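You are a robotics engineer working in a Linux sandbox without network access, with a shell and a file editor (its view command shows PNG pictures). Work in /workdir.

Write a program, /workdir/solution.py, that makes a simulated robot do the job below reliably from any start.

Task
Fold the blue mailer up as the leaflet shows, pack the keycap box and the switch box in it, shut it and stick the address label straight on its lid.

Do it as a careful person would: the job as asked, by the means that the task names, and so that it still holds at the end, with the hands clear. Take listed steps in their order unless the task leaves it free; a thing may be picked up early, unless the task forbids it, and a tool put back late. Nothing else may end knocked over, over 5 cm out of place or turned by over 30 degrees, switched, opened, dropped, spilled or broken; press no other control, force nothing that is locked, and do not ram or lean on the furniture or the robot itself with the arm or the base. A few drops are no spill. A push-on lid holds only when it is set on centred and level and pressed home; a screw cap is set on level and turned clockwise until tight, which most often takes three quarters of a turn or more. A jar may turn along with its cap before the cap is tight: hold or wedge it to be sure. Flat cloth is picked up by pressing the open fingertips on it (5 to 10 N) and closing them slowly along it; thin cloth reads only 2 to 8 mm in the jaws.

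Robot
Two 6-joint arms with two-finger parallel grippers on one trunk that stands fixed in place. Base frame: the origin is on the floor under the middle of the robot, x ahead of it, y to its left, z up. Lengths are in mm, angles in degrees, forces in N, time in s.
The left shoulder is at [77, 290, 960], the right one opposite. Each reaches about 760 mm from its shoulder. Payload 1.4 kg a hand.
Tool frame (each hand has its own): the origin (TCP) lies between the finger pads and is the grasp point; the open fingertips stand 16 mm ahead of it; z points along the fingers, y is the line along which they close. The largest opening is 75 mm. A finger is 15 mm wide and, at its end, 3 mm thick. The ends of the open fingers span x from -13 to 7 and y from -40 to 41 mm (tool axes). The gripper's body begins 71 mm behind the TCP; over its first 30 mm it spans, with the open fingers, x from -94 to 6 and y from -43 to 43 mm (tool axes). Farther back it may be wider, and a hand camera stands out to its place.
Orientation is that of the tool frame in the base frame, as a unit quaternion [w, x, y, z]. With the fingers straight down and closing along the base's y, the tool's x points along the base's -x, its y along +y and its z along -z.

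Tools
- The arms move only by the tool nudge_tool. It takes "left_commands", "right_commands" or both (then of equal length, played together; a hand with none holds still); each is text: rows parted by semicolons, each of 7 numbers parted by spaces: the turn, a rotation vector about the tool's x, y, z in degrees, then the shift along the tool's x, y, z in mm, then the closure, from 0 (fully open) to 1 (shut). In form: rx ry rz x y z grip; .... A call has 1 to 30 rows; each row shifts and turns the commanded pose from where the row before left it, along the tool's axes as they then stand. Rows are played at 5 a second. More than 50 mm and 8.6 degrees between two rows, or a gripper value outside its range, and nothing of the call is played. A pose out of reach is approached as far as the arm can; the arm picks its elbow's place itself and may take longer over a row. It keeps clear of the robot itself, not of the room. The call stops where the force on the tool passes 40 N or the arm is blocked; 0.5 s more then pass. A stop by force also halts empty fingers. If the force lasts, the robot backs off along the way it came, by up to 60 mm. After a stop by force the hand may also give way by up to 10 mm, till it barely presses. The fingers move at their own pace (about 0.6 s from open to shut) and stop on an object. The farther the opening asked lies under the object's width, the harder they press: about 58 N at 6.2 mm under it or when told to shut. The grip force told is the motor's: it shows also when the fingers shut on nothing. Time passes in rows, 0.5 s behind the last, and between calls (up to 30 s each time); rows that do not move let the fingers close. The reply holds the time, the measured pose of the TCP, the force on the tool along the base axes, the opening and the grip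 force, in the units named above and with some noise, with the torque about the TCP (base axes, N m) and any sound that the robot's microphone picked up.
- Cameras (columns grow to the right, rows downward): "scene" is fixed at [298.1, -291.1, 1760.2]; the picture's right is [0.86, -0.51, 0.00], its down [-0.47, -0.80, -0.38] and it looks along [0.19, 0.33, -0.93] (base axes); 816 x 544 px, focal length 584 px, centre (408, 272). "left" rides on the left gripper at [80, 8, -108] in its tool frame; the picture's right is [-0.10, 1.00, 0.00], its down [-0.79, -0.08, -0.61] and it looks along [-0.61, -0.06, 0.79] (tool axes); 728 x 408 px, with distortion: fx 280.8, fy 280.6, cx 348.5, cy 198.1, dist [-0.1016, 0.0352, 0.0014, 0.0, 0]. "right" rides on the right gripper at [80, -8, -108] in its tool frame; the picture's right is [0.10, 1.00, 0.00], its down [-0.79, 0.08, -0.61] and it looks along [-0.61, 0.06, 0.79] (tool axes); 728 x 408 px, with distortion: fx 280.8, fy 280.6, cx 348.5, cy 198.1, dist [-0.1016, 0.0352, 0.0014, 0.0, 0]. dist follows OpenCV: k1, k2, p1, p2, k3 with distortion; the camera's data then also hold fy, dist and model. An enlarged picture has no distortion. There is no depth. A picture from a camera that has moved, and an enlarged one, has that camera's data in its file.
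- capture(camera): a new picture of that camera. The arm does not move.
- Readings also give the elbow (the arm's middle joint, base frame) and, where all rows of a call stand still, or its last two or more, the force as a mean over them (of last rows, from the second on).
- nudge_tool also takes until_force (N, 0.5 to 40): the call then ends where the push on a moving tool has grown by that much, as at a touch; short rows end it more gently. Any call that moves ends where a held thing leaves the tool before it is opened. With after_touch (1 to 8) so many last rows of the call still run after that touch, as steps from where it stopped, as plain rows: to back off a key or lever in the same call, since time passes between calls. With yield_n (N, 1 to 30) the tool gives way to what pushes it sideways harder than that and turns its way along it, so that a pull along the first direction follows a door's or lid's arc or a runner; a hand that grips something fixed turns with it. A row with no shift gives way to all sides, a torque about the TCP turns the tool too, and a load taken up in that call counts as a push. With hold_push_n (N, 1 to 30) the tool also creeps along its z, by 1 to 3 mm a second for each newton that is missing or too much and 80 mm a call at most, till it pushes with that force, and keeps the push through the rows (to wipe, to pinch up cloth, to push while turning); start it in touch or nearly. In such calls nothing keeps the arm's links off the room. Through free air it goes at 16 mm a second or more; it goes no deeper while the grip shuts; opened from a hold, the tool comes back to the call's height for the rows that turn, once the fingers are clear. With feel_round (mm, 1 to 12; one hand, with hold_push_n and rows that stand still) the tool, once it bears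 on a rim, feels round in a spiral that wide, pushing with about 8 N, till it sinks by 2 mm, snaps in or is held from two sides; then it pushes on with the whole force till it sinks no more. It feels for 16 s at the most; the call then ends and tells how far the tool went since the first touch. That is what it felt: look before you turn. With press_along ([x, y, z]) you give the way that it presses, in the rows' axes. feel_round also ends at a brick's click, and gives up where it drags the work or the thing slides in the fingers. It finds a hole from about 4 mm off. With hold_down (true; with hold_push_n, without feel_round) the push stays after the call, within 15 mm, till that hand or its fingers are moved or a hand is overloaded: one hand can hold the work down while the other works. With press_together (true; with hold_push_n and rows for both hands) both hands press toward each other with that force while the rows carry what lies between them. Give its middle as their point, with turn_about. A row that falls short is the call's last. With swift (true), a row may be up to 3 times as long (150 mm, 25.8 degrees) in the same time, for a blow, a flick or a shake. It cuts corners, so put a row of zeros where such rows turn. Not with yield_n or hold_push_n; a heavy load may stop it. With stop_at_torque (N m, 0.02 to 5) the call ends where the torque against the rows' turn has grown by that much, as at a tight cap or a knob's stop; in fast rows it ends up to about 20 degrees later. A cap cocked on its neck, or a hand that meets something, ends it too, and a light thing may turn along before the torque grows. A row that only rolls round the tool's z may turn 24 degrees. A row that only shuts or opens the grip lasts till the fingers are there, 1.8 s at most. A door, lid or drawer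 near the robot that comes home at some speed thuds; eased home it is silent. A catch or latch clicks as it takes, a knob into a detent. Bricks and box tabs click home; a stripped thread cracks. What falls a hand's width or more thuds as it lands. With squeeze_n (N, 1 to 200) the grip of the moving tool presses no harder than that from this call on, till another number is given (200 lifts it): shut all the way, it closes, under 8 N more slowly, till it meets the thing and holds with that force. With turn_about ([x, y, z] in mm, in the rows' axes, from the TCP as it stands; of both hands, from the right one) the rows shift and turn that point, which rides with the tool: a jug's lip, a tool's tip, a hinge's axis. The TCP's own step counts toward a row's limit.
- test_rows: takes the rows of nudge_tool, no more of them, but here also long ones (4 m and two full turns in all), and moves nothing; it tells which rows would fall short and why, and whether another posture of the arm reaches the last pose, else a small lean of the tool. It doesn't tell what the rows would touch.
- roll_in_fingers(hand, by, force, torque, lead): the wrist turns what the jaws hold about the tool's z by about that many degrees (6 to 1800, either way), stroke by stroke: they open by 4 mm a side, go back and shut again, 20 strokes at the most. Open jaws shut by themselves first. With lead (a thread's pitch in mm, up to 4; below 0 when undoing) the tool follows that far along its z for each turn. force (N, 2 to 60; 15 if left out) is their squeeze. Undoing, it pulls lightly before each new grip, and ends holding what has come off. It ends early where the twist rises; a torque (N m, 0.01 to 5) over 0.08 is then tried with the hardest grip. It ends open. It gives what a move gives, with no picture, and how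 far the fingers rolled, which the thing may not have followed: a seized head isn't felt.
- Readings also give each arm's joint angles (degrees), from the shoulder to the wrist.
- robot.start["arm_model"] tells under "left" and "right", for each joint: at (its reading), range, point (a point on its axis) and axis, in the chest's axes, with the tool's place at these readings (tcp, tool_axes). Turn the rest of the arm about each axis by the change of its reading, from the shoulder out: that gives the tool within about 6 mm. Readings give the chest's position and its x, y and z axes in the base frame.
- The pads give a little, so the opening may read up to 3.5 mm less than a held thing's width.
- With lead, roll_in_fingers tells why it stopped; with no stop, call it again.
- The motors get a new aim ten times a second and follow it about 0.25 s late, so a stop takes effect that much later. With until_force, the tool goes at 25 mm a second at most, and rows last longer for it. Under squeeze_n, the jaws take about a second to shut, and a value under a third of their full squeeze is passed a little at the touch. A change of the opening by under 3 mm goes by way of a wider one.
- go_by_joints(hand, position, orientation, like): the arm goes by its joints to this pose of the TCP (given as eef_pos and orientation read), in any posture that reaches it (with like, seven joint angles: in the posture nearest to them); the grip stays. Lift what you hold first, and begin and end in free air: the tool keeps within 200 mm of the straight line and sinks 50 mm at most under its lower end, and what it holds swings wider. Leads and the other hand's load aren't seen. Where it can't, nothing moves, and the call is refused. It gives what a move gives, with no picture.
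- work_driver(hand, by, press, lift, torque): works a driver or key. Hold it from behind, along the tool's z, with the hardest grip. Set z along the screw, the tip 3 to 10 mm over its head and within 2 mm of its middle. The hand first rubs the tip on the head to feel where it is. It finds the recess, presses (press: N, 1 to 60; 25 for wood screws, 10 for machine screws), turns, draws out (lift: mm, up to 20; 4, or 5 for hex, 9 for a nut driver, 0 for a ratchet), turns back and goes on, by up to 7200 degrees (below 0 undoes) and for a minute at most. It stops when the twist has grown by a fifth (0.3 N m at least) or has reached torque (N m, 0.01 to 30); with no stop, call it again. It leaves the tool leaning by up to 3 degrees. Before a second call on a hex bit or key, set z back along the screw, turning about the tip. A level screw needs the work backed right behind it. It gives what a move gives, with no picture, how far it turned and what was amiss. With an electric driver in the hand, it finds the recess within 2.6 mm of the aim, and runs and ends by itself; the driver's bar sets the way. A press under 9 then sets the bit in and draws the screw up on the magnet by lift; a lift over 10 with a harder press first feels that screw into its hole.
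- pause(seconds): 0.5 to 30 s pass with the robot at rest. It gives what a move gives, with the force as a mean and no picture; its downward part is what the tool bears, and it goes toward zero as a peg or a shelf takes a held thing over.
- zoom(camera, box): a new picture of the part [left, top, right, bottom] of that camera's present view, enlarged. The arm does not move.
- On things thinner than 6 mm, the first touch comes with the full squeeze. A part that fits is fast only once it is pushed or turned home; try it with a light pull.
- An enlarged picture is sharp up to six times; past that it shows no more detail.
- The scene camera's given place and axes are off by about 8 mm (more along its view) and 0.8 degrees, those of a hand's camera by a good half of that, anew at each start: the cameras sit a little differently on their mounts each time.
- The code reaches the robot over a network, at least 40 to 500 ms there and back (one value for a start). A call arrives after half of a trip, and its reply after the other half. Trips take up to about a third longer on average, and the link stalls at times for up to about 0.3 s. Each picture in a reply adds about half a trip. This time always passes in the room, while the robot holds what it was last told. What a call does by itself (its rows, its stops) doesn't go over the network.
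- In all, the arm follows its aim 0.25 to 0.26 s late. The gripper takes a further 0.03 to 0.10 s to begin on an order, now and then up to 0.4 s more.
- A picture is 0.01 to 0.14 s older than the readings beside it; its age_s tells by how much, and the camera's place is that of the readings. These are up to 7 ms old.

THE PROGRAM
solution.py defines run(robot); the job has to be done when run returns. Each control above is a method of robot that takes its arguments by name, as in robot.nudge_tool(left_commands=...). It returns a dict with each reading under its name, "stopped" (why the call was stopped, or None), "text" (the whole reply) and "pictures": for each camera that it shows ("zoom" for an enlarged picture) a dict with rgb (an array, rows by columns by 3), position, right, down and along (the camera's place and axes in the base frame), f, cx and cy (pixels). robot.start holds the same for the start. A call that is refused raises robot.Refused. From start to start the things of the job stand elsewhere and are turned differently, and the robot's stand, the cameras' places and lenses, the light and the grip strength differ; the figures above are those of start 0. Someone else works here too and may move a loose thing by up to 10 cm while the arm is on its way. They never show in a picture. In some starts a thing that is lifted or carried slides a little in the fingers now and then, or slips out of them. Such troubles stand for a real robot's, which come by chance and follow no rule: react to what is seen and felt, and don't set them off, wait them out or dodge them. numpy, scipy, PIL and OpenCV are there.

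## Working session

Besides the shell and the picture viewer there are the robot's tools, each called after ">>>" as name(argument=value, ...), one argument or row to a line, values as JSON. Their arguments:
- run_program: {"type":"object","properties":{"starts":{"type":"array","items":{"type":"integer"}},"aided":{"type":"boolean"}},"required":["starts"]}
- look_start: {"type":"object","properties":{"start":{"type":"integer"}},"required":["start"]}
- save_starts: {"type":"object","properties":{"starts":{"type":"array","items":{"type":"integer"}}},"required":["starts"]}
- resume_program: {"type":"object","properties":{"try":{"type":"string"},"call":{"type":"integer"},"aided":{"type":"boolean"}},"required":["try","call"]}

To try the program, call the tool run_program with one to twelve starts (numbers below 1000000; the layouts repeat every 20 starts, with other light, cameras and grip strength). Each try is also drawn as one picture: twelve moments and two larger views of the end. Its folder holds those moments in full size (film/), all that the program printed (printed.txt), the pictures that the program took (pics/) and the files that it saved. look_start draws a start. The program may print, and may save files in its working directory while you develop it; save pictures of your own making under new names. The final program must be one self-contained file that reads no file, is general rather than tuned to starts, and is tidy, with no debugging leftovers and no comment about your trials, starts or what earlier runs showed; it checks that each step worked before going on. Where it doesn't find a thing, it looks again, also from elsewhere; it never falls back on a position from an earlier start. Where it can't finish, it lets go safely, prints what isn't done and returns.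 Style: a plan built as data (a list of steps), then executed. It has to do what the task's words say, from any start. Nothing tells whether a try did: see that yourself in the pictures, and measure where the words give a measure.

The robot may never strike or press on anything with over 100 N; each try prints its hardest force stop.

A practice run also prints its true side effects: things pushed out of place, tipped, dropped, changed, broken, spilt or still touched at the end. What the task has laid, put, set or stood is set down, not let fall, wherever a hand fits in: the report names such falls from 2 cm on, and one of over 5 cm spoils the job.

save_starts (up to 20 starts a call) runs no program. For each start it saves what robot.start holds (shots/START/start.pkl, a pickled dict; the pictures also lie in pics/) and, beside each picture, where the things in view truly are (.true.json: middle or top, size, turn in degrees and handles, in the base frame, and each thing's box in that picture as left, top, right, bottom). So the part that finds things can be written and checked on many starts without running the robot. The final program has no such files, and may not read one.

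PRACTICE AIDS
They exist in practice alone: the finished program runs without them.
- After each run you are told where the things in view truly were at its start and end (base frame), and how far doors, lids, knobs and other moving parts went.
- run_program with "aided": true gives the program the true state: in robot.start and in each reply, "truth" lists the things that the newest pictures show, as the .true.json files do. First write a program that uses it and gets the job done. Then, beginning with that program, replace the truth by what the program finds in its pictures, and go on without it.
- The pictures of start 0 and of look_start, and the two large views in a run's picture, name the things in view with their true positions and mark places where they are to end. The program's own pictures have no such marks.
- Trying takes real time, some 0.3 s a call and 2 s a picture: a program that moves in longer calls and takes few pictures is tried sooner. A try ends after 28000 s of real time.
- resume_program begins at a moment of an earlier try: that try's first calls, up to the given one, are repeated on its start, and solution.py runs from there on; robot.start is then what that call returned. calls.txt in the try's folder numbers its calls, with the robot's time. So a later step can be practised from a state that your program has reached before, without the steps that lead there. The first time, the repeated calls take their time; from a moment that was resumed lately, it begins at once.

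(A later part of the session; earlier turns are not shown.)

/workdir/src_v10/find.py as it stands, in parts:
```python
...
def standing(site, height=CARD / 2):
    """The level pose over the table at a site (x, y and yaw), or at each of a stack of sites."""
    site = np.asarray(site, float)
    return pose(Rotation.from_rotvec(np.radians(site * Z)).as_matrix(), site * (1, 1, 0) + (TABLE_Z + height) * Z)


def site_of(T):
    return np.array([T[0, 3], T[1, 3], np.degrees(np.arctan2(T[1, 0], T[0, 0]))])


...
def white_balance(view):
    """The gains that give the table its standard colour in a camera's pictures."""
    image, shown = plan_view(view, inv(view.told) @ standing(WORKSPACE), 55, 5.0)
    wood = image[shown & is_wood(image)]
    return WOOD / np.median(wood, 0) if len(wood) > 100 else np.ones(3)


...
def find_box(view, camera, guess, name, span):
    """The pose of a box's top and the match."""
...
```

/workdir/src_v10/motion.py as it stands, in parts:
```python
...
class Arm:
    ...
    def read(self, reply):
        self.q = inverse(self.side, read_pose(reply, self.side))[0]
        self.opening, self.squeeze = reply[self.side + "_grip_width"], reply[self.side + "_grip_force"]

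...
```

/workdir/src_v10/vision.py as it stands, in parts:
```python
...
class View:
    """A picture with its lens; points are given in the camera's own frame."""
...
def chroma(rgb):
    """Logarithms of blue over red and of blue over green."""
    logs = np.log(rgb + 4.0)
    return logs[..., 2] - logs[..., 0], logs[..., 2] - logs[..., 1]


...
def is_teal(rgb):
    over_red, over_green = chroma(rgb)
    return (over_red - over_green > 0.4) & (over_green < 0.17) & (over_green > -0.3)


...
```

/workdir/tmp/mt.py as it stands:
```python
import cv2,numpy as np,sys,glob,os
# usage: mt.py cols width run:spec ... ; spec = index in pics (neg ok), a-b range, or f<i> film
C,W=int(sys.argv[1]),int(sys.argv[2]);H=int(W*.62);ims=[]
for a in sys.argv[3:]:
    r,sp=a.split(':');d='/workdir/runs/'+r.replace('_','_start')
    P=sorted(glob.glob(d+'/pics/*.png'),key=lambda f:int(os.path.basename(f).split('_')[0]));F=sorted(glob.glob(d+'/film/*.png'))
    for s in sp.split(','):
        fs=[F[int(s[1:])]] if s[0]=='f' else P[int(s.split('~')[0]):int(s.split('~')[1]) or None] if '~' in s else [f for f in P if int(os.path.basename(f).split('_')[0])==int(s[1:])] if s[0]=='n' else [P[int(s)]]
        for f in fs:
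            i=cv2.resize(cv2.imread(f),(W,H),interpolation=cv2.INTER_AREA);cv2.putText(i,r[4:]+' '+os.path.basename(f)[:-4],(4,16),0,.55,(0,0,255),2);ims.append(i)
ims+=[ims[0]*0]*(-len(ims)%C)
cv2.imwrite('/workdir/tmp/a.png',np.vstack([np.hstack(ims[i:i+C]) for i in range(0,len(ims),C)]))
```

```bash
cd /workdir && cat src/bench.py
```

```text
# ---------------------------------------------------------------- working at the table

Site = collections.namedtuple("Site", "place room score")
LEAST_ROOM = -3.0    # room is counted from a safe distance, so a little less than none will do
WALL_ANGLES = np.arange(0, 97, 2.0)
FLAP_ANGLES = np.arange(-60, 121, 2.0)
USUAL_SITE = np.array([380.0, 70, -90])
SITE_STEP = np.array([15, 15, 7.5])
SITE_GRID = np.moveaxis(np.mgrid[-10:10, -12:13, -10:11], 0, -1) * SITE_STEP


def sites_round(now):
    """A grid of sites all over the table, one of whose yaws is that of a given site."""
    return USUAL_SITE + SITE_GRID + wrap(now - USUAL_SITE, SITE_STEP[2]) * Z


def cell_of(grid, sites):
    return tuple(np.round((sites - grid[0, 0, 0]) / SITE_STEP).clip(0, np.subtract(grid.shape[:3], 1)).astype(int).T)


def narrowest(gaps, start, turning):
    """For each cell of a grid, the narrowest gap on the widest way to it."""
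    least = np.full(gaps.shape, -1000.0)
    least[start] = 1000
    for _ in range(60):
        least = np.maximum(least, np.minimum(ndimage.maximum_filter(least, (3, 3, 1 + 2 * turning)), gaps))
    return least


def clearest_way(grid, gaps, here, there, turning):
    """Sites that lead from one to another, as straight as wide gaps allow."""
    line = np.linspace(here, there, 20) / SITE_STEP
    aside = cdist(grid.reshape(-1, 3) / SITE_STEP, line).min(1).reshape(gaps.shape)
    tolls, costs = 1 + aside / 4 + (14 - gaps).clip(min=0) ** 2 / 20, np.full(gaps.shape, np.inf)
    costs[cell_of(grid, there)] = 0
    for _ in range(60):
        costs = np.minimum(costs, ndimage.minimum_filter(costs, (3, 3, 1 + 2 * turning)) + tolls)
    way = [grid[cell_of(grid, here)]]
    while 0 < costs[cell_of(grid, way[-1])] < np.inf:
        near = (np.abs(grid - way[-1]) < SITE_STEP * (1.5, 1.5, 0.5 + turning)).all(-1)
        way.append(grid[near][costs[near].argmin()])
    way = np.array([here, *way[1:-1], there])
    return [here, *(way[:-2] + 2 * way[1:-1] + way[2:]) / 4, there]


def parking(side, eye):
    """The tool's pose, out of the way, at which an arm hides least of the table from an eye."""
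    spots = np.mgrid[200:701:25, -330:371:25, 750:751].reshape(3, -1).T
    weights = np.exp(-((spots[:, :2] - (400, 40)) ** 2).sum(1) / 250 ** 2)
    postures = [np.array([-swing, 0, 92, 78, 90, 0.0]) for swing in range(20, 91, 10)]
    hidden = [weights @ shaded(eye, spots, shading_balls(side, q, JAWS)) / weights.sum() - q[0] / 5000 for q in postures]
    return forward(side, postures[np.argmin(hidden)])[0]


class Bench(Body):
    """The robot at its table: it looks at the mailer, and moves in a thing's frame, clear of what stands there."""

    def __init__(self, robot):
        super().__init__(robot)
        self.things, self.least_room = {}, LEAST_ROOM
        self.doubts = [{}]    # the sets of angles, one of which holds if the present stroke fails
        self.berth = NO_LOAD    # balls that the mailer has to keep clear of
        self.exits = {side: [] for side in SIGN}
        self.charted = None, None
        self.springs = {}    # for a hand, the angles to which creases spring back when it lets go
        self.parking = {side: parking(side, self.lenses["scene"].told[:3, 3]) for side in SIGN}

    def angle(self, crease):
        return self.belief.get(crease)[0]

    def card(self):
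        return apply(self.belief.mailer(), card_points(self.belief.angles()))

    def blocks(self, but=None):
        return [thing for name, thing in self.things.items() if name != but] + panel_blocks(self.belief.mailer(), self.belief.angles())

    def support(self, points):
        return self.things["clutter"].support(points).min(-1)

    # Planning

    def posture(self, side, aim, frame):
        """The room to an arm's limits at an aim, its balls, and its balls as the motors are told it."""
        q, room = inverse(side, inv(self.belief.base(side)) @ frame @ aim.T)
        read = q - self.belief.bend(side, USUAL_TORQUE)
        led = read + yielding(side, q, frame[..., :3, :3] @ aim.force)
        return np.minimum(room, range_room(read)), arm_balls(side, q, aim.opening), arm_balls(side, led, aim.opening)

    def margin(self, side, aims, frame, partner=None, blocks=None):
        """How much room (mm or degrees) a stroke has to the arm's limits, the things, the table's edge and the other hand's aim.

        frame may be a stack of frames.
        """
        gaps, blocks = [], TRUNK + (blocks or list(self.things.values()))
        for aim in aims:
            room, balls, led = self.posture(side, aim, frame)
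            gaps += [room - 3, clearance(balls, blocks) - 5 - self.shyness, clearance(led, TRUNK) - 19 - self.shyness]
            if aim.force[2] < -4:
                gaps.append(self.support(balls[..., :4, :3]))
            if partner:
                _, others, others_led = self.posture(OTHER[side], partner, frame)
                gaps += [arm_gap(led, others) - 18 - self.shyness, arm_gap(led, others_led) - 4]
        return np.min(gaps, 0)

    def freedom(self, sites):
        """How much room the mailer has at some sites, to the things and the table's edge."""
        card = apply(standing(sites, 8), card_points(self.belief.angles()))
        gap = np.min([block.distance(card).min(-1) for block in [TRUNK[0], *self.things.values()]], 0)
        return np.min([gap, 4 * gap, self.support(apply(standing(sites), rectangle(60, 50)))], 0)

    def chart(self):
        """The mailer's room at each site of the grid."""
        state = [*self.belief.x, *self.things.values()]
        if state != self.charted[0]:
            grid = sites_round(self.belief.get("mailer"))
            self.charted = state, np.array([self.freedom(sites.reshape(-1, 3)) for sites in grid]).reshape(grid.shape[:3])
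        return self.charted[1]

    def best_site(self, now, gaps, dragged, best, enough=16.0):
        """The site at which the least of some gaps (functions of sites) is widest, that gap and a score; near sites count for more."""
        sites = np.r_[[now], sites_round(now).reshape(-1, 3)]
        costs = sum(np.linalg.norm((sites - site) * (1, 1, 3), axis=1) / 50 for site in (now, USUAL_SITE))
        costs += dragged * 10 * np.abs(sites - now)[:, 2]
        costs[0] -= 3
        choice = None
        for batch in np.split(np.argsort(costs), [1, 50, 250, 1000, 3000]):
            least = np.full(len(batch), enough)
            for gap in gaps:
                if len(batch) and enough - costs[batch[0]] > best:
                    least = np.minimum(least, gap(sites[batch]))
                hopeful = (least - costs[batch] > best) & (least > self.least_room)
                batch, least = batch[hopeful], least[hopeful]
            if len(batch):
                i = np.argmax(least - costs[batch])
                best, choice = least[i] - costs[batch[i]], (sites[batch[i]], least[i])
        return choice and Site(*choice, best)

    def site_for(self, work, dragged=False, best=-40.0, stay=False, chart=None):
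        """The best site of the mailer for some strokes, and its score. Each is given as a hand, its aims and the other hand's aim.

        A mailer that is dragged under the fingertips hardly turns. chart is the room on the way, if it is less than the mailer's own.
        """
        def room(side, aim, partner):
            return lambda sites: self.margin(side, [aim], standing(sites), partner)

        def berth(sites):
            frames = standing(sites)
            middles = (self.berth[:, :3] - frames[:, None, :3, 3]) @ frames[:, :3, :3]
            return np.min([block.distance(middles) - self.berth[:, 3]
                           for block in panel_blocks(np.eye(4), self.belief.angles())], (0, 2)) - 20

        now = self.belief.get("mailer")
        gaps = [room(side, aim, None) for side, aims, _ in work for aim in aims[::-1]] + [self.freedom]
        gaps += [room(side, aim, partner) for side, aims, partner in work if partner for aim in aims] + [berth] * bool(len(self.berth))
        if stay:
            return Site(now, min(gap(now[None])[0] for gap in gaps), 0)
        grid = sites_round(now)
        passage = narrowest(self.chart() if chart is None else chart, cell_of(grid, now), not dragged) + 10 - min(self.freedom(now), 0)
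        return self.best_site(now, [lambda sites: passage[cell_of(grid, sites)]] + gaps, dragged, best)

    # Moving

    def reach(self, side, aims, frame=None):
        """Take a hand to the first aim of a stroke; the other hand makes room if it is free."""
        self.leave(side)
        arm, other = self.arms[side], OTHER[side]
        arm.frame = self.belief.mailer() if frame is None else frame
        aims = [aim.placed(arm.frame) for aim in aims]
        if not self.exits[other] and clearance(np.array([self.balls(side, aim) for aim in aims]), [], self.balls(other)).min() < 30:
            self.park(other)
        self.travel(side, aims[0], self.blocks())

    def approach(self, side, aims):
        """Reach a stroke's first aim and see from there where the mailer is."""
        self.reach(side, aims)
        if not self.look(side) and self.belief.fit.wrong and not self.exits[OTHER[side]]:
            self.belief.loosen("mailer", (15, 15, 6))
            if not self.look(side):
                raise Trouble("the mailer isn't where it was")
        self.arms[side].frame = self.belief.mailer()

    def stroke(self, side, aims, speed=80.0):
        self.move(side, [aim.placed(self.arms[side].frame) for aim in aims], speed)

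    def lead(self, side, aims, speed, most=22.0):
        """Make a stroke that leads a flap. If the fingertips fall too far behind, the flap has caught: they go back the way they came."""
        for count in range(3, len(aims) + 3, 3):
            self.stroke(side, aims[count - 3:count], speed)
            if self.lag(side) > most:
                self.stroke(side, aims[:count][-2::-1], 100)
                raise Caught("the flap caught on something")

    def pinch(self, side, aims, force):
        """Play one row for each aim, with jaws that squeeze this hard; gives their opening."""
        aims = [aim.placed(self.arms[side].frame) for aim in aims]
        self.play(side, [(aim, self.belief.joints(side, aim.T)) for aim in aims], squeeze_n=force)
        return self.arms[side].opening

    def grasp(self, side, aim, force, least):
        """Let the jaws close till they bear on something or their opening is under least; gives the opening."""
        for _ in range(4):
            if self.pinch(side, [aim] * 2, force) < least or self.arms[side].squeeze > force / 2:
                break
        return self.arms[side].opening

    def take_hold(self, hold):
        self.approach(hold.side, hold.way)
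        self.close_on(hold)

    def close_on(self, hold):
        side, aim = hold.side, hold.aim
        self.exits[side] = [(0, 0, 0), hold.outside]
        if hold.force:
            self.stroke(side, [hold.way[0], aim.but(8 * Z), aim.but(1.5 * Z),
                               aim.but(1.5 * Z, force=-hold.force * Z), aim.but(1.5 * Z, force=hold.way[1].force)], 110)
            return
        self.stroke(side, hold.way, 100)
        self.settle(side)
        if not 1 < self.pinch(side, [aim.but(opening=opening) for opening in (24, 11, 0, 0, 0)], 50) < 6:
            raise Trouble(f"the {side} hand didn't get hold of the card")
        self.belief.loosen("mailer", (4, 4, 1.5))
        self.springs[side] = {crease: max(self.angle(crease), 0.62 * angle) for crease, angle in hold.bends.items()}
        for crease, angle in hold.bends.items():
            self.belief.expect(crease, angle, 5)

    def leave(self, side, opening=0.0):
        """Let go of the card, if a hand holds it."""
        arm, shifts, self.exits[side] = self.arms[side], self.exits[side], []
        for crease, angle in self.springs.pop(side, {}).items():
            self.belief.expect(crease, angle, 5)
        if shifts:
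            opening = max(opening, arm.aim.opening, 34.0 * (arm.aim.opening < arm.opening - 0.7))
            with contextlib.suppress(Stopped):
                self.move(side, [arm.aim.but(arm.frame[:3, :3] @ shift, opening) for shift in shifts], 150)

    def withdraw(self, side):
        """Let go, and draw a hand out from among the card, wherever a stroke has left it."""
        self.leave(side)
        aim = self.arms[side].aim
        ways = [aim.but()] + [aim.back(back).but(up * Z) for back, up in ((40, 10), (70, 10), (40, 50), (0, 80))]
        ways = [way for way in ways if inverse(side, way.T)[1] > 0 and clearance(self.balls(side, way), TRUNK, self.balls(OTHER[side])) > 0]
        for way in sorted(ways, key=lambda way: -min(clearance(self.balls(side, way), self.blocks()), 10)):
            with contextlib.suppress(Stopped):
                return self.move(side, [way], 120)

    def park(self, side):
        self.leave(side)
        if np.linalg.norm(self.arms[side].aim.T[:3, 3] - self.parking[side][:3, 3]) > 40:
            self.travel(side, Aim(self.parking[side], self.arms[side].aim.opening), self.blocks())

    def release(self, side, shift):
        """Open the jaws a little round a load that has been set down, and draw them away."""
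        arm = self.arms[side]
        arm.load, opening = NO_LOAD, min(arm.opening + 10, JAWS)
        self.move(side, [arm.aim.but(), arm.aim.but(opening=opening), arm.aim.but(shift, opening)], 150)

    def let_go(self):
        """Put a box back where it came from, and take both hands off the work and out of the way."""
        for side, arm in self.arms.items():
            self.withdraw(side)
            if len(arm.load) and arm.origin:
                self.travel(side, arm.origin.but(35 * Z), self.blocks())
                self.move(side, [arm.origin], 80)
                self.release(side, 45 * Z)
        for side in SIGN:
            self.park(side)

    def drag(self, side, sites):
        """Take what a hand grips or presses on over the table, from site to site."""
        arm, moves = self.arms[side], standing(sites) @ inv(standing(sites[0]))
        start, poses = arm.aim, moves @ arm.aim.T
        pulls = [-0.55 * start.force[2] * unit(step) for step in np.gradient(poses[:, :3, 3], axis=0)]
        self.move(side, [Aim(T, start.opening, start.force + pull) for T, pull in zip(poses, pulls)] + [start.placed(moves[-1])], 120)
        arm.frame = moves[-1] @ arm.frame

    def carry(self, side, work):
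        """Take the mailer to a site for some work, with the hand that grips it or presses on it."""
        arm = self.arms[side]
        for count in range(4):
            now, start = self.belief.get("mailer"), arm.aim
            if count and self.site_for(work, stay=True).room > 6:
                return
            grid, held = sites_round(now), [start.placed(inv(standing(now)))]
            reach = np.array([self.margin(side, held, standing(sites.reshape(-1, 3))) for sites in grid]).reshape(grid.shape[:3])
            chart = np.minimum(self.chart(), reach + 2 - min(self.margin(side, held, standing(now)), 0))
            site = self.site_for(work + [(side, held, None)], start.force.any(), chart=chart)
            if not site:
                raise NoRoom
            if np.allclose(site.place, now):
                return
            if not self.exits[OTHER[side]]:
                self.park(OTHER[side])
            self.drag(side, clearest_way(grid, chart, now, site.place, not start.force.any()))
            doubt = 0.15 * (site.place - now) * start.force.any()
            self.belief.x[self.belief.index["mailer"]] = site.place - doubt
            self.belief.loosen("mailer", (8, 8, 4) + np.abs(doubt))
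            if not self.look("scene") and start.force.any() and not self.search_near(80):
                raise Trouble("the mailer didn't come along")

    # Looking

    def look(self, name, scans=(), outcomes=({},)):
        """Bring the belief up to date from one picture. Gives whether the mailer and the creases in scans were seen.

        scans names creases that may have any angle; outcomes are whole sets of angles, of which one holds.
        """
        view = self.picture(name, self.card() if name == "scene" else None, 30)
        before = {side: self.belief.tool(side, arm.wanted) for side, arm in self.arms.items()}
        for crease in CREASES:
            self.belief.loosen(crease, 1.5 * (abs(self.angle(crease)) > 1))
        trials = [self.belief.supposing(outcome) for outcome in outcomes]
        best = max(trials, key=lambda trial: (trial.see_mailer(view), trial.fit.score))
        self.belief.fit, seen = best.fit, best.fit.good
        if not seen:
            return False
        self.belief = best
        for crease in scans:
            candidates = FLAP_ANGLES if crease.endswith(("ear", "wing")) else WALL_ANGLES
            angle = scan_crease(view, inv(self.camera(view)) @ best.mailer(), best.angles(), crease, candidates)
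            if angle is None:
                seen = False
            elif abs(angle - self.angle(crease)) > 4:
                best.expect(crease, angle, 2)
        for side, arm in self.arms.items():
            change = best.tool(side, arm.wanted) @ inv(before[side])
            arm.aim, arm.frame = arm.aim.placed(change), change @ arm.frame
        return seen

    def peer(self, side, point, distance=110.0, skip=0):
        """Take a hand to where its camera has a good view of a point; False if it can't."""
        frame = pose(standing(WORKSPACE)[:3, :3], point)
        aims = [hand(side, (0, 0, 0), (azimuth, 0, lean), JAWS).back(distance) for lean in (5, 25, 45) for azimuth in (0, 45, 90)]
        aims = [aim for aim in aims
                if self.margin(side, [aim], frame) > 10 and clearance(self.balls(side, aim.placed(frame)), self.blocks()) > 15]
        if len(aims) > skip:
            self.reach(side, [aims[skip]], frame)
        return len(aims) > skip

    def unshade(self, points, share=0.2):
        """Park the free arms that hide more than a share of some points from the scene camera."""
        eye = self.lenses["scene"].told[:3, 3]
        for side, arm in self.arms.items():
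            if not self.exits[side] and shaded(eye, points, shading_balls(side, arm.q, arm.opening)).mean() > share:
                self.park(side)

    def inspect(self, side, scans=(), outcomes=({},)):
        """Look at the mailer with one camera after another, till it and the creases in scans are seen.

        A flap that shows in none of the pictures doesn't stand out from the rest, and keeps the angle that it was given.
        """
        self.belief.loosen("mailer", (4, 4, 2))
        if self.look(side, scans, outcomes):
            return
        self.belief.loosen("mailer", (10, 10, 4))
        self.unshade(self.card())
        if self.look("scene", scans, outcomes):
            return
        found = self.locate()
        for skip, side in itertools.product((0, 2), SIGN):
            if self.peer(side, apply(self.belief.mailer(), (0, 0, 50)), skip=skip) and self.look(side, scans, outcomes):
                return
        if not found:
            raise Trouble("the mailer can't be made out")

    def confirm(self, side, creases, least, complaint):
        """See that creases are folded at least so far; if they don't seem to be, a second look from elsewhere decides."""
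        for again in (False, True):
            if again:
                self.peer(side, apply(self.belief.mailer(), (0, 0, 50)))
                for crease in creases:
                    self.belief.loosen(crease, 5)
            self.inspect(side, creases)
            self.doubts = [{}]
            if min(map(self.angle, creases)) >= least:
                return
        raise Trouble(complaint)

    def locate(self):
        """Search for the mailer with both arms out of the way."""
        self.let_go()
        return self.search_near(130)

    def search_near(self, span):
        """Search the scene camera's picture for the mailer, round its last place."""
        belief = self.belief
        view = self.picture("scene", self.card(), span + 20)
        finds = [find_mailer(view, self.camera(view), belief.mailer(), {**belief.angles(), **doubt}, span, np.arange(-40, 41, 4))
                 for doubt in self.doubts]
        belief.expect("mailer", site_of(max(finds, key=lambda find: find[1])[0]), (8, 8, 3))
        for crease in CREASES:
            belief.loosen(crease, 4 * (abs(self.angle(crease)) > 1))
        return self.look("scene", outcomes=self.doubts)
```

```bash
cd /workdir && python3 tmp/mt.py 3 1900 136_112:-9~0
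```

```text
(no output)
```

View /workdir/tmp/a.png

```text
read_image /workdir/tmp/a.png failed: ret.returncode=1, ret.stderr=b'convert: the picture is 5700x3534 pixels; each side may be at most 4096\n'
```

```bash
cd /workdir && python3 tmp/mt.py 3 640 136_112:-9~0; cat src/find.py; sed -n 760,856p src/job.py
```

```text
# ---------------------------------------------------------------- finding things

BOXES = {"keycap box": ((46, 86, 17), is_teal), "switch box": ((42, 76, 17), is_orange)}
LABEL = (56, 80)
FEEDER = (120, 118, 75)
LABEL_TO_FEEDER = 43.0
WORKSPACE = (440.0, 10.0, -90.0)
TABLE_Z = 740.0


def standing(site, height=CARD / 2):
    """The level pose over the table at a site (x, y and yaw), or at each of a stack of sites."""
    site = np.asarray(site, float)
    return pose(Rotation.from_rotvec(np.radians(site * Z)).as_matrix(), site * (1, 1, 0) + (TABLE_Z + height) * Z)


def site_of(T):
    return np.array([T[0, 3], T[1, 3], np.degrees(np.arctan2(T[1, 0], T[0, 0]))])


def rectangle(width, depth, y=0.0, z=0.0):
    return np.array([(-1, -1, 0), (1, -1, 0), (1, 1, 0), (-1, 1, 0)]) * (width / 2, depth / 2, 0) + (0, y, z)


def cuboid(size):
    """The corners of a box that hangs below its frame's origin."""
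    return np.r_[rectangle(*size[:2]), rectangle(*size[:2], z=-size[2])]


def plan_view(view, T, half, cell):
    """The picture redrawn on the xy plane of a pose in the camera (rows along y, columns along x), and where it is open."""
    y, x = np.mgrid[-half:half + 1, -half:half + 1] * cell
    points = apply(T, np.stack([x, y, 0 * x], -1))
    pixels = view.project(points)
    pixels[points[..., 2] < 0.45 * np.linalg.norm(points, axis=-1)] = -10
    return view.sample(pixels), view.shows(pixels)


def white_balance(view):
    """The gains that give the table its standard colour in a camera's pictures."""
    image, shown = plan_view(view, inv(view.told) @ standing(WORKSPACE), 55, 5.0)
    wood = image[shown & is_wood(image)]
    return WOOD / np.median(wood, 0) if len(wood) > 100 else np.ones(3)


def search(view, camera, guess, evidence, shapes, span, turns, cell, rim, ground=None):
    """Slide and turn a thing in the plane of a guessed pose till it best matches the picture.

    evidence(rgb) is above 0 on the thing and below 0 off it; it is weighed on the shapes and on a rim or ground round them.
    Gives the pose and the match, which is 1 at best.
    """
    eye = apply(inv(guess), camera[:3, 3])

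    def seen(shape, turn):
        points = shape @ rot((0, 0, turn)).T
        return (eye + (points - eye) * eye[2] / (eye[2] - points[:, 2:]))[:, :2] / cell

    everything = np.concatenate(shapes + ([] if ground is None else [ground]))
    width, slack = int(rim / cell + 0.5), int(span / cell)
    size = int(max(np.abs(seen(everything, turn)).max() for turn in turns)) + width + 1
    image, shown = plan_view(view, inv(camera) @ guess, size + slack, cell)
    weights = (evidence(image) * shown).astype(np.float32)
    best = (-np.inf,)
    for turn in turns:
        inside = np.zeros((2 * size + 1, 2 * size + 1), np.float32)
        for shape in shapes:
            cv2.fillConvexPoly(inside, cv2.convexHull(np.int32((seen(shape, turn) + size) * 16)), 1.0, shift=4)
        around = cv2.dilate(inside, np.ones((2 * width + 1, 2 * width + 1)))
        if ground is not None:
            cv2.fillConvexPoly(around, np.int32(seen(ground, turn) + size), 1.0)
        around = np.maximum(around - inside, 0)
        match = cv2.matchTemplate(weights, (inside / inside.sum() - around / around.sum()) / 2, cv2.TM_CCORR)
        row, column = np.unravel_index(match.argmax(), match.shape)
        best = max(best, (match.max(), (column - slack) * cell, (row - slack) * cell, turn))
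    return guess @ pose(rot((0, 0, best[3])), (best[1], best[2], 0)), best[0]


def refine(view, camera, guess, evidence, shapes):
    return search(view, camera, guess, evidence, shapes, 10, np.arange(-7, 8), 0.7, 5)


def find_mailer(view, camera, guess, angles, span, turns):
    shapes = [apply(P, EDGES[name][0]) for name, P in panel_poses(angles).items()]
    return search(view, camera, guess, lambda rgb: 1.0 * is_blue(rgb) - is_wood(rgb), shapes, span, turns, 5.0, 15)


def find_box(view, camera, guess, name, span):
    """The pose of a box's top and the match."""
    size, coloured = BOXES[name]

    def evidence(rgb):
        mask = coloured(rgb).astype(np.uint8)
        for contour in cv2.findContours(mask, cv2.RETR_EXTERNAL, cv2.CHAIN_APPROX_SIMPLE)[0]:
            cv2.fillConvexPoly(mask, cv2.convexHull(contour), 1)
        return 2.0 * mask - 1

    rough = search(view, camera, guess, evidence, [cuboid(size)], span, np.arange(-90, 90, 7.5), 3.0, 9)[0]
    return refine(view, camera, rough, evidence, [cuboid(size)])


def shine(rgb):
    return np.log(cv2.morphologyEx(rgb.min(-1), cv2.MORPH_CLOSE, np.ones((7, 7))) / WOOD[2] + 0.5) - 0.5


def find_label(view, camera, guess, span, turns, on_feeder=False):
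    """The pose of the label and the match."""
    def paper(rgb):
        return np.where(is_white(rgb), 1.0, np.where(is_wood(rgb), -0.5, -1.0))

    ground = rectangle(*FEEDER[:2], y=LABEL_TO_FEEDER) if on_feeder else None
    rough, match = search(view, camera, guess, paper, [rectangle(*LABEL)], span, turns, 3.0, 9, ground)
    return refine(view, camera, rough, shine, [rectangle(*LABEL)])[0], match


def range_label(view, camera, label):
    """The pose of the label, moved along the line of sight till it has its size in the picture."""
    guesses = [pose(p=share * (label - camera)[:3, 3]) @ label for share in np.arange(-0.1, 0.07, 0.01)]
    return max((search(view, camera, guess, shine, [rectangle(*LABEL)], 6, np.arange(-2, 3), 0.7, 3) for guess in guesses),
               key=lambda find: find[1])[0]


def find_fingertip(view, near, up):
    """The pixel of a dark fingertip's apex in front of blue card, near a guess; None if it isn't plain."""
    scale = view.focal[0] / 150
    across = np.array([-up[1], up[0]])
    along, aside = np.arange(-22, 14, 0.1), np.arange(-18, 18, 0.1)
    pixels = near + scale * (along[:, None, None] * up + aside[None, :, None] * across)
    patch = cv2.GaussianBlur(view.sample(pixels), (0, 0), 1.5)
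    blueness = patch[..., 2] - patch[..., 0]
    finger = chroma(patch)[0] < 0.62 * np.median(chroma(patch[-100:])[0])
    _, blobs = cv2.connectedComponents(cv2.morphologyEx(finger.astype(np.uint8), cv2.MORPH_OPEN, np.ones((7, 7))))
    roots = blobs[0][blobs[0] > 0]
    if not len(roots) or np.median(blueness[-100:]) < 15:
        return None
    rows, columns = np.nonzero(blobs == np.bincount(roots).argmax())
    end = rows > rows.max() - 15
    if rows.max() > len(along) - 10 or np.ptp(columns[end]) > 50:
        return None
    return pixels[rows.max(), int(round(columns[end].mean()))]
        self.sight_label()
        grips = itertools.product(SIGN, (-58, -52, -45), range(-30, 41, 10))
        grips = sorted(grips, key=lambda grip: abs(grip[2] - 10) / 8 + grip[1] / 3 - min(room(grip), 12))
        self.labelling = self.choose(label_work, PIN_STANCES, [grip for grip in grips[:5] if room(grip) > self.least_room])
        (side, tilt, lean), work = self.labelling[1], label_work(*self.labelling)
        dragged = self.site_for(work, stay=True).room < 7 and self.bring(work)
        if dragged or np.linalg.norm((self.belief.get("mailer") - self.shut_site)[:2]) > 8:
            self.shut()
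        self.peel_label(side, (90, tilt, lean))

    def label_on_lid(self):
        """Where the label lies on the lid, and how far it is turned."""
        lid = self.belief.mailer() @ pose(p=LID_TOP * Z)
        for name in ("scene", *SIGN):
            if name == "scene" or self.peer(name, lid[:3, 3]):
                view = self.picture(name, self.card() if name == "scene" else None, 30)
                label, match = find_label(view, self.camera(view), lid, 50, np.arange(-40, 41, 4))
                if match > 0.55:
                    return site_of(inv(lid) @ label)
        raise Trouble("the label isn't on the lid")

    def lay_label(self):
        """Lay the label on the lid, and pin it there with the other hand while the jaws let go."""
        pin, (side, tilt, lean) = self.labelling
        arm, other, laying = self.arms[side], OTHER[side], label_laying(side, tilt, lean)
        if len(arm.load):
            if self.site_for(label_work(*self.labelling), stay=True).room < 2 * self.least_room:
                self.bring(label_work(*self.labelling))
            self.approach(side, laying)
            self.stroke(side, laying, 40)
            arm.load, self.exits[side] = NO_LOAD, [(0, 0, 0), (0, -9, -5), (0, -31, 0), (0, -40, 35)]
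            with contextlib.suppress(Trouble):
                self.reach(other, label_hold(other, pin).way, arm.frame)
                self.close_on(label_hold(other, pin))
            self.stroke(side, [laying[-1].but(opening=10)], 40)
            self.park(side)
        self.let_go()
        self.inspect("scene")
        self.label_site = self.label_on_lid()

    def press_label(self):
        """Press the label on from end to end."""
        x, y, _ = self.label_site
        for along in (26, 0, -26):
            presses = [top_hold(side, x, y + along, 34, 6) for side in SIGN]
            press = max(presses, key=lambda press: min(self.margin(press.side, press.way, self.belief.mailer()), 6))
            self.take_hold(press)
            self.leave(press.side)

    def check_label(self):
        """See that the label lies straight and wholly on the lid, and leave the hands clear."""
        self.let_go()
        self.inspect("scene")
        site = self.label_on_lid()
        self.let_go()
        if (np.abs(site) > (41, 11, 6)).any():
            raise Trouble("the label doesn't lie straight on the lid")


PLAN = [
    ("find the mailer", Job.find_blank, ()),
    ("calibrate the left arm", Job.calibrate, ("left",)),
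    ("calibrate the right arm", Job.calibrate, ("right",)),
    ("find the boxes and the label", Job.find_things, ()),
    ("bend the front wall's edge up", Job.bend_flap, ("front", 11, (22, 18))),
    ("raise the front wall", Job.raise_front, ()),
    ("stand the tuck flap up", Job.bend_flap, TUCK_BENDING),
    ("lift the lid", Job.lift_lid, ()),
    ("raise the back wall", Job.raise_back, ()),
    ("fold the left ears in", Job.fold_ears, ("left",)),
    ("fold the right ears in", Job.fold_ears, ("right",)),
    ("fold the left side", Job.fold_side, ("left",)),
    ("fold the right side", Job.fold_side, ("right",)),
    ("pack the keycap box", Job.pack, ("keycap box", "left")),
    ("pack the switch box", Job.pack, ("switch box", "right")),
    ("fold the tuck flap over", Job.fold_tuck, ()),
    ("fold the right wing in", Job.fold_wing, ("right",)),
    ("fold the left wing in", Job.fold_wing, ("left",)),
    ("shut the lid", Job.shut, ()),
    ("take the label", Job.take_label, ()),
    ("lay the label on the lid", Job.lay_label, ()),
    ("press the label on", Job.press_label, ()),
    ("see the label lie straight", Job.check_label, ()),
]


TRIES = 10


def run(robot):
    job = Job(robot)
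    for number, (name, step, arguments) in enumerate(PLAN):
        if not any(job.attempt(name, step, arguments, again=count > 0) for count in range(TRIES)):
            job.attempt("let go", Job.let_go, ())
            print("Not done: " + "; ".join(name for name, _, _ in PLAN[number:]) + ".")
            return
    print("Done: the mailer is folded, packed, shut and labelled.")
```

View /workdir/tmp/a.png

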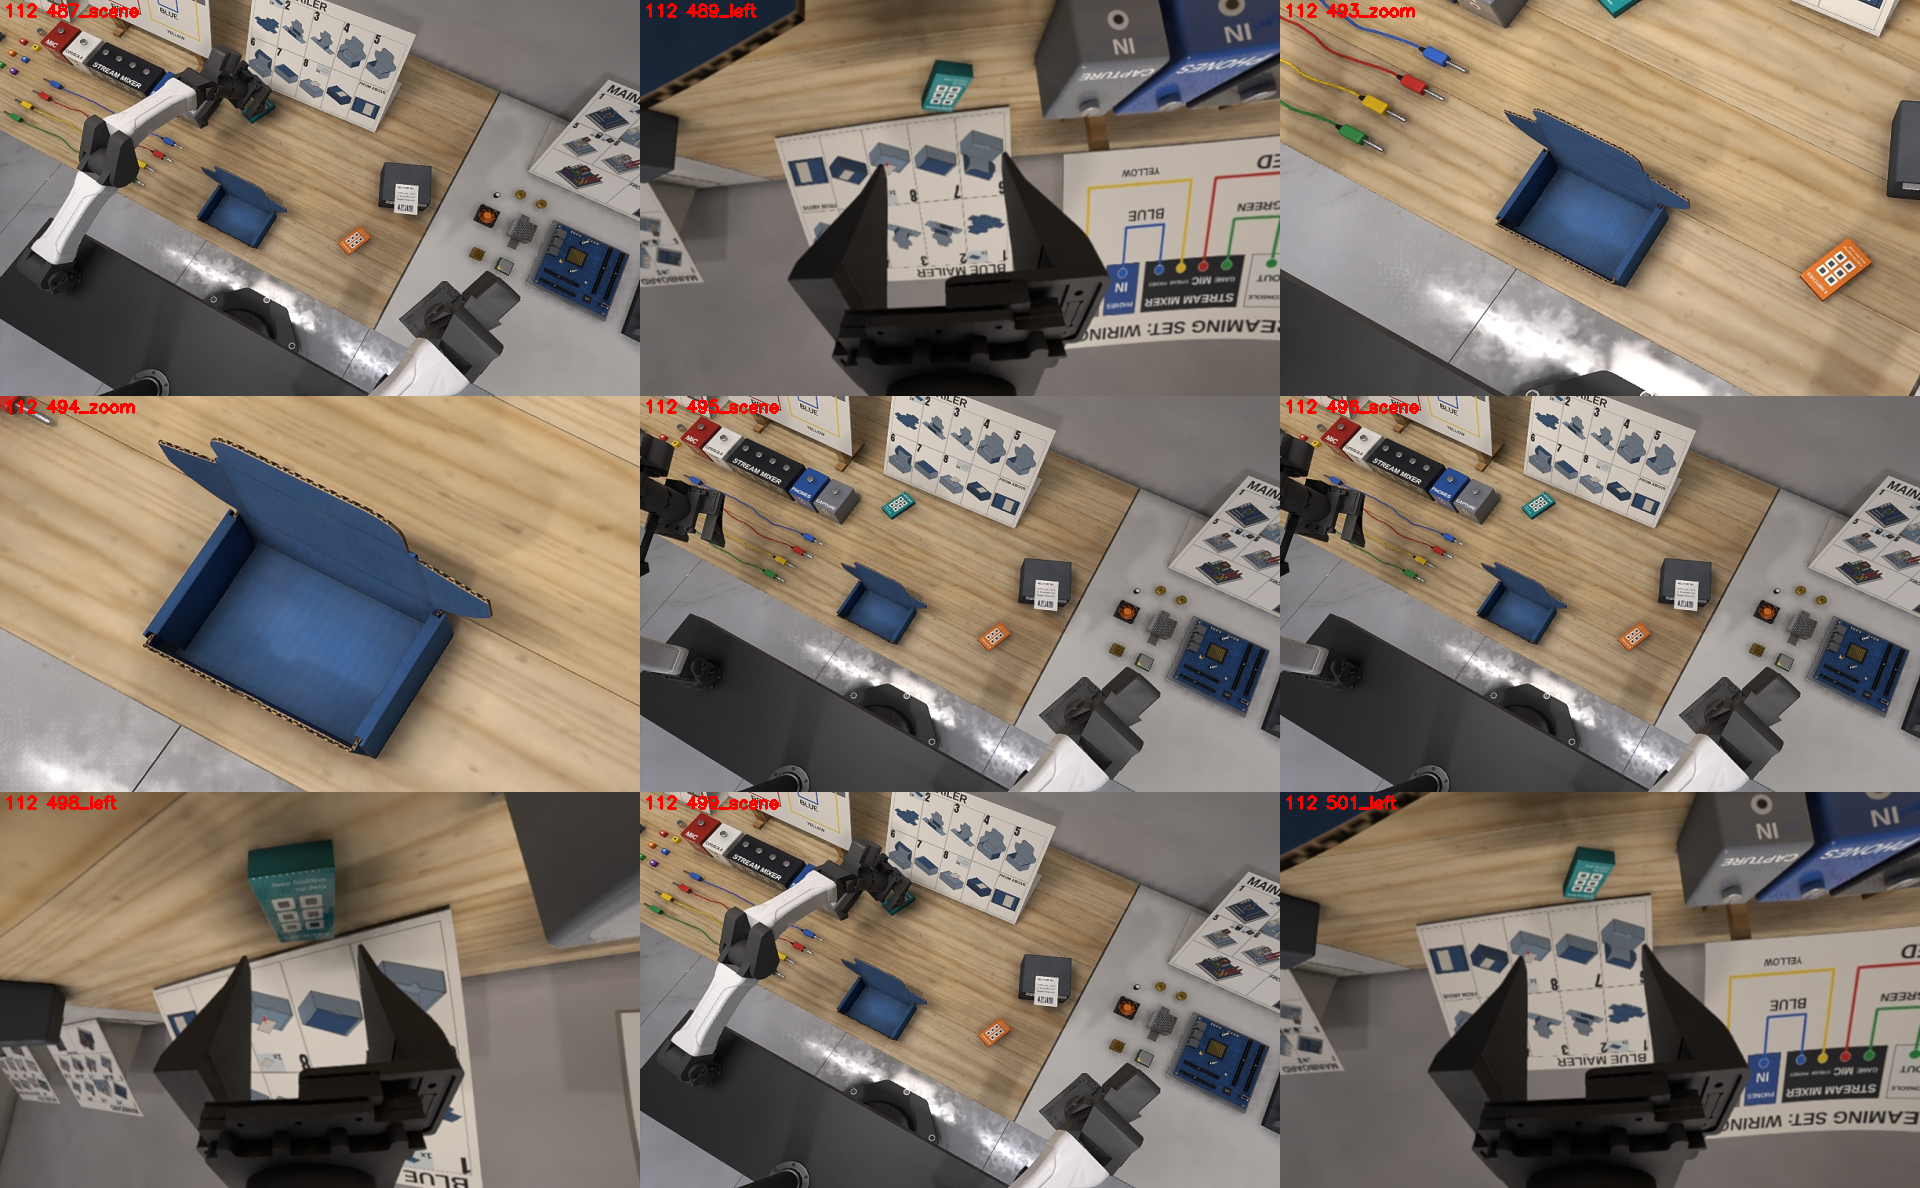

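```bash
cd /workdir && sed -n 1,110p src/vision.py && cat > tmp/b112.py <<'E'
exec(open('tmp/lib.py').read())
import json,glob,sys,os
def load(d,f,name,gain):
    p=json.load(open(f'runs/{d}/pics/{f}.json')); p['rgb']=cv2.imread(f'runs/{d}/pics/{f}.png')[...,::-1]
    return View(name,p,None,gain)
d='136_start112'
g=white_balance(load(d,'000_left','left',np.ones(3))); print(g)
for f in ('498_left','501_left','486_left'):
    v=load(d,f,'left',g)
    top,m=find_box(v,v.told,standing((702,215,-111),17),'keycap box',130)
    print(f,site_of(top),m)
    cv2.imwrite('tmp/m_'+f+'.png',np.uint8(is_teal(v.rgb)*255))
v=load(d,'498_left','left',g)
for (x,y) in ((330,65),(300,100),(370,120),(375,150),(310,140)): print(v.rgb[y,x],chroma(v.rgb[y,x]))
E
python3 tmp/b112.py
```

```text
# ---------------------------------------------------------------- pictures

WOOD = np.array([140.0, 120.0, 90.0])    # pictures are balanced so that the table has this colour


class View:
    """A picture with its lens; points are given in the camera's own frame."""

    def __init__(self, name, picture, q=None, gain=1.0):
        self.name, self.q = name, q
        self.rgb = (np.asarray(picture["rgb"]) * gain).astype(np.float32)
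        self.told = pose(Rotation.from_matrix(np.c_[picture["right"], picture["down"], picture["along"]]).as_matrix(),
                         picture["position"])
        self.focal = np.array([picture["f"], picture.get("fy", picture["f"])])
        self.centre = np.array([picture["cx"], picture["cy"]]) - 0.5
        self.dist = np.asarray(picture.get("dist", np.zeros(5)), float)
        self.size = np.array(self.rgb.shape[1::-1])
        self.open = np.ones(self.rgb.shape[:2], np.uint8)

    def project(self, points):
        points = np.asarray(points, float)
        xy = np.clip(points[..., :2] / np.maximum(points[..., 2:], 1.0), -3, 3)
        x, y = xy[..., 0], xy[..., 1]
        k1, k2, p1, p2, k3 = self.dist
        r2 = np.minimum(x * x + y * y, 3.5)
        radial = 1 + r2 * (k1 + r2 * (k2 + r2 * k3))
        bent = np.stack([x * radial + 2 * p1 * x * y + p2 * (r2 + 2 * x * x),
                         y * radial + 2 * p2 * x * y + p1 * (r2 + 2 * y * y)], -1)
        return bent * self.focal + self.centre

    def sample(self, pixels, image=None):
        pixels = pixels.astype(np.float32)
        return cv2.remap(self.rgb if image is None else image, pixels[..., 0], pixels[..., 1], cv2.INTER_LINEAR)

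    def shows(self, pixels):
        return self.sample(pixels, self.open) > 0

    def fill_in(self, other):
        """Take what is hidden, or nearly so, from another picture of the same fixed camera, if it lies more in the open there."""
        own, others = (ndimage.distance_transform_edt(view.open).clip(max=40) for view in (self, other))
        self.rgb[others > own], self.open = other.rgb[others > own], np.uint8(np.maximum(own, others) > 4)

    def cover(self, middles, radii):
        """Mark what lies behind these balls as hidden."""
        ahead = middles[:, 2] > radii + 20
        for pixel, radius in zip(self.project(middles[ahead]), radii[ahead] * self.focal[0] / middles[ahead, 2]):
            cv2.circle(self.open, (int(pixel[0]), int(pixel[1])), int(radius) + 1, 0, -1)


def chroma(rgb):
    """Logarithms of blue over red and of blue over green."""
    logs = np.log(rgb + 4.0)
    return logs[..., 2] - logs[..., 0], logs[..., 2] - logs[..., 1]


def is_blue(rgb):
    over_red, over_green = chroma(rgb)
    return (over_red > 0.42) & (over_green > 0.17)


def is_wood(rgb):
    over_red, over_green = chroma(rgb)
    return (over_red < -0.2) & (over_red > -1.0) & (over_green < -0.13) & (over_green - over_red < 0.4)


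def is_teal(rgb):
    over_red, over_green = chroma(rgb)
    return (over_red - over_green > 0.4) & (over_green < 0.17) & (over_green > -0.3)


def is_orange(rgb):
    over_red, over_green = chroma(rgb)
    return (over_green - over_red > 0.38) & (over_red < -0.8)


def is_white(rgb):
    return (np.abs(chroma(rgb)[0]) < 0.25) & (rgb[..., 2] > 1.15 * WOOD[2])


def face_depths(eye, rays, poses):
    """For each panel, the multiple of each ray at which it meets the panel's near face; inf where it misses."""
    depths = []
    for number, P in enumerate(poses.values()):
        start, along = (eye - P[:3, 3]) @ P[:3, :3], rays @ P[:3, :3]
        depth = (np.sign(start[2]) * CARD / 2 - start[2]) / (along[..., 2] + 1e-9)
        depths.append(np.where((depth > 0) & (panel_at(start + depth[..., None] * along) == number), depth, np.inf))
    return np.array(depths)


def outline_points(view, T, angles, parts=tuple(PANELS)):
    """The edge samples at which the camera should see blue card end, against the table or a cut edge.

    Gives their indices among the parts' samples, their pixels and the normals that point away from the blue.
    """
    poses, eye = panel_poses(angles), inv(T)[:3, 3]
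    points = np.concatenate([apply(poses[name], EDGES[name][0]) for name in parts])
    tangents = np.concatenate([EDGES[name][1] @ poses[name][:3, :3].T for name in parts])
    cut = np.concatenate([EDGES[name][2] for name in parts])
    owner = np.repeat([list(PANELS).index(name) for name in parts], [len(EDGES[name][2]) for name in parts])
    rays = points - eye
    distance = np.linalg.norm(rays, axis=1)
    pixel = np.maximum(distance / view.focal[0], 0.3)
    across = np.cross(tangents, rays)
    square = np.linalg.norm(across, axis=1) / distance
    across /= (square * distance + 1e-9)[:, None]
    thickness = np.repeat(points[1::2] - points[::2], 2, axis=0)
    to_twin = (thickness * across).sum(1) * np.tile([1, -1], len(points) // 2)
    across *= np.where(to_twin < 0, -1, 1)[:, None]
[0.9 0.9 0.9]
498_left [ 719.3  204.8 -110.5] 0.45947996
501_left [ 741.   210.4 -110. ] 0.7980962
486_left [ 718.6  205.4 -110.5] 0.48799348
[16.4 42.2 38.3] (np.float32(0.7289493), np.float32(-0.08817434))
[32.8 75.  75.7] (np.float32(0.7720163), np.float32(0.008129597))
[48.3 62.8 61.6] (np.float32(0.22727823), np.float32(-0.017757416))
[64.7 69.4 63.5] (np.float32(-0.017469883), np.float32(-0.08339214))
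[92.  93.8 83.1] (np.float32(-0.09741497), np.float32(-0.11517334))
```

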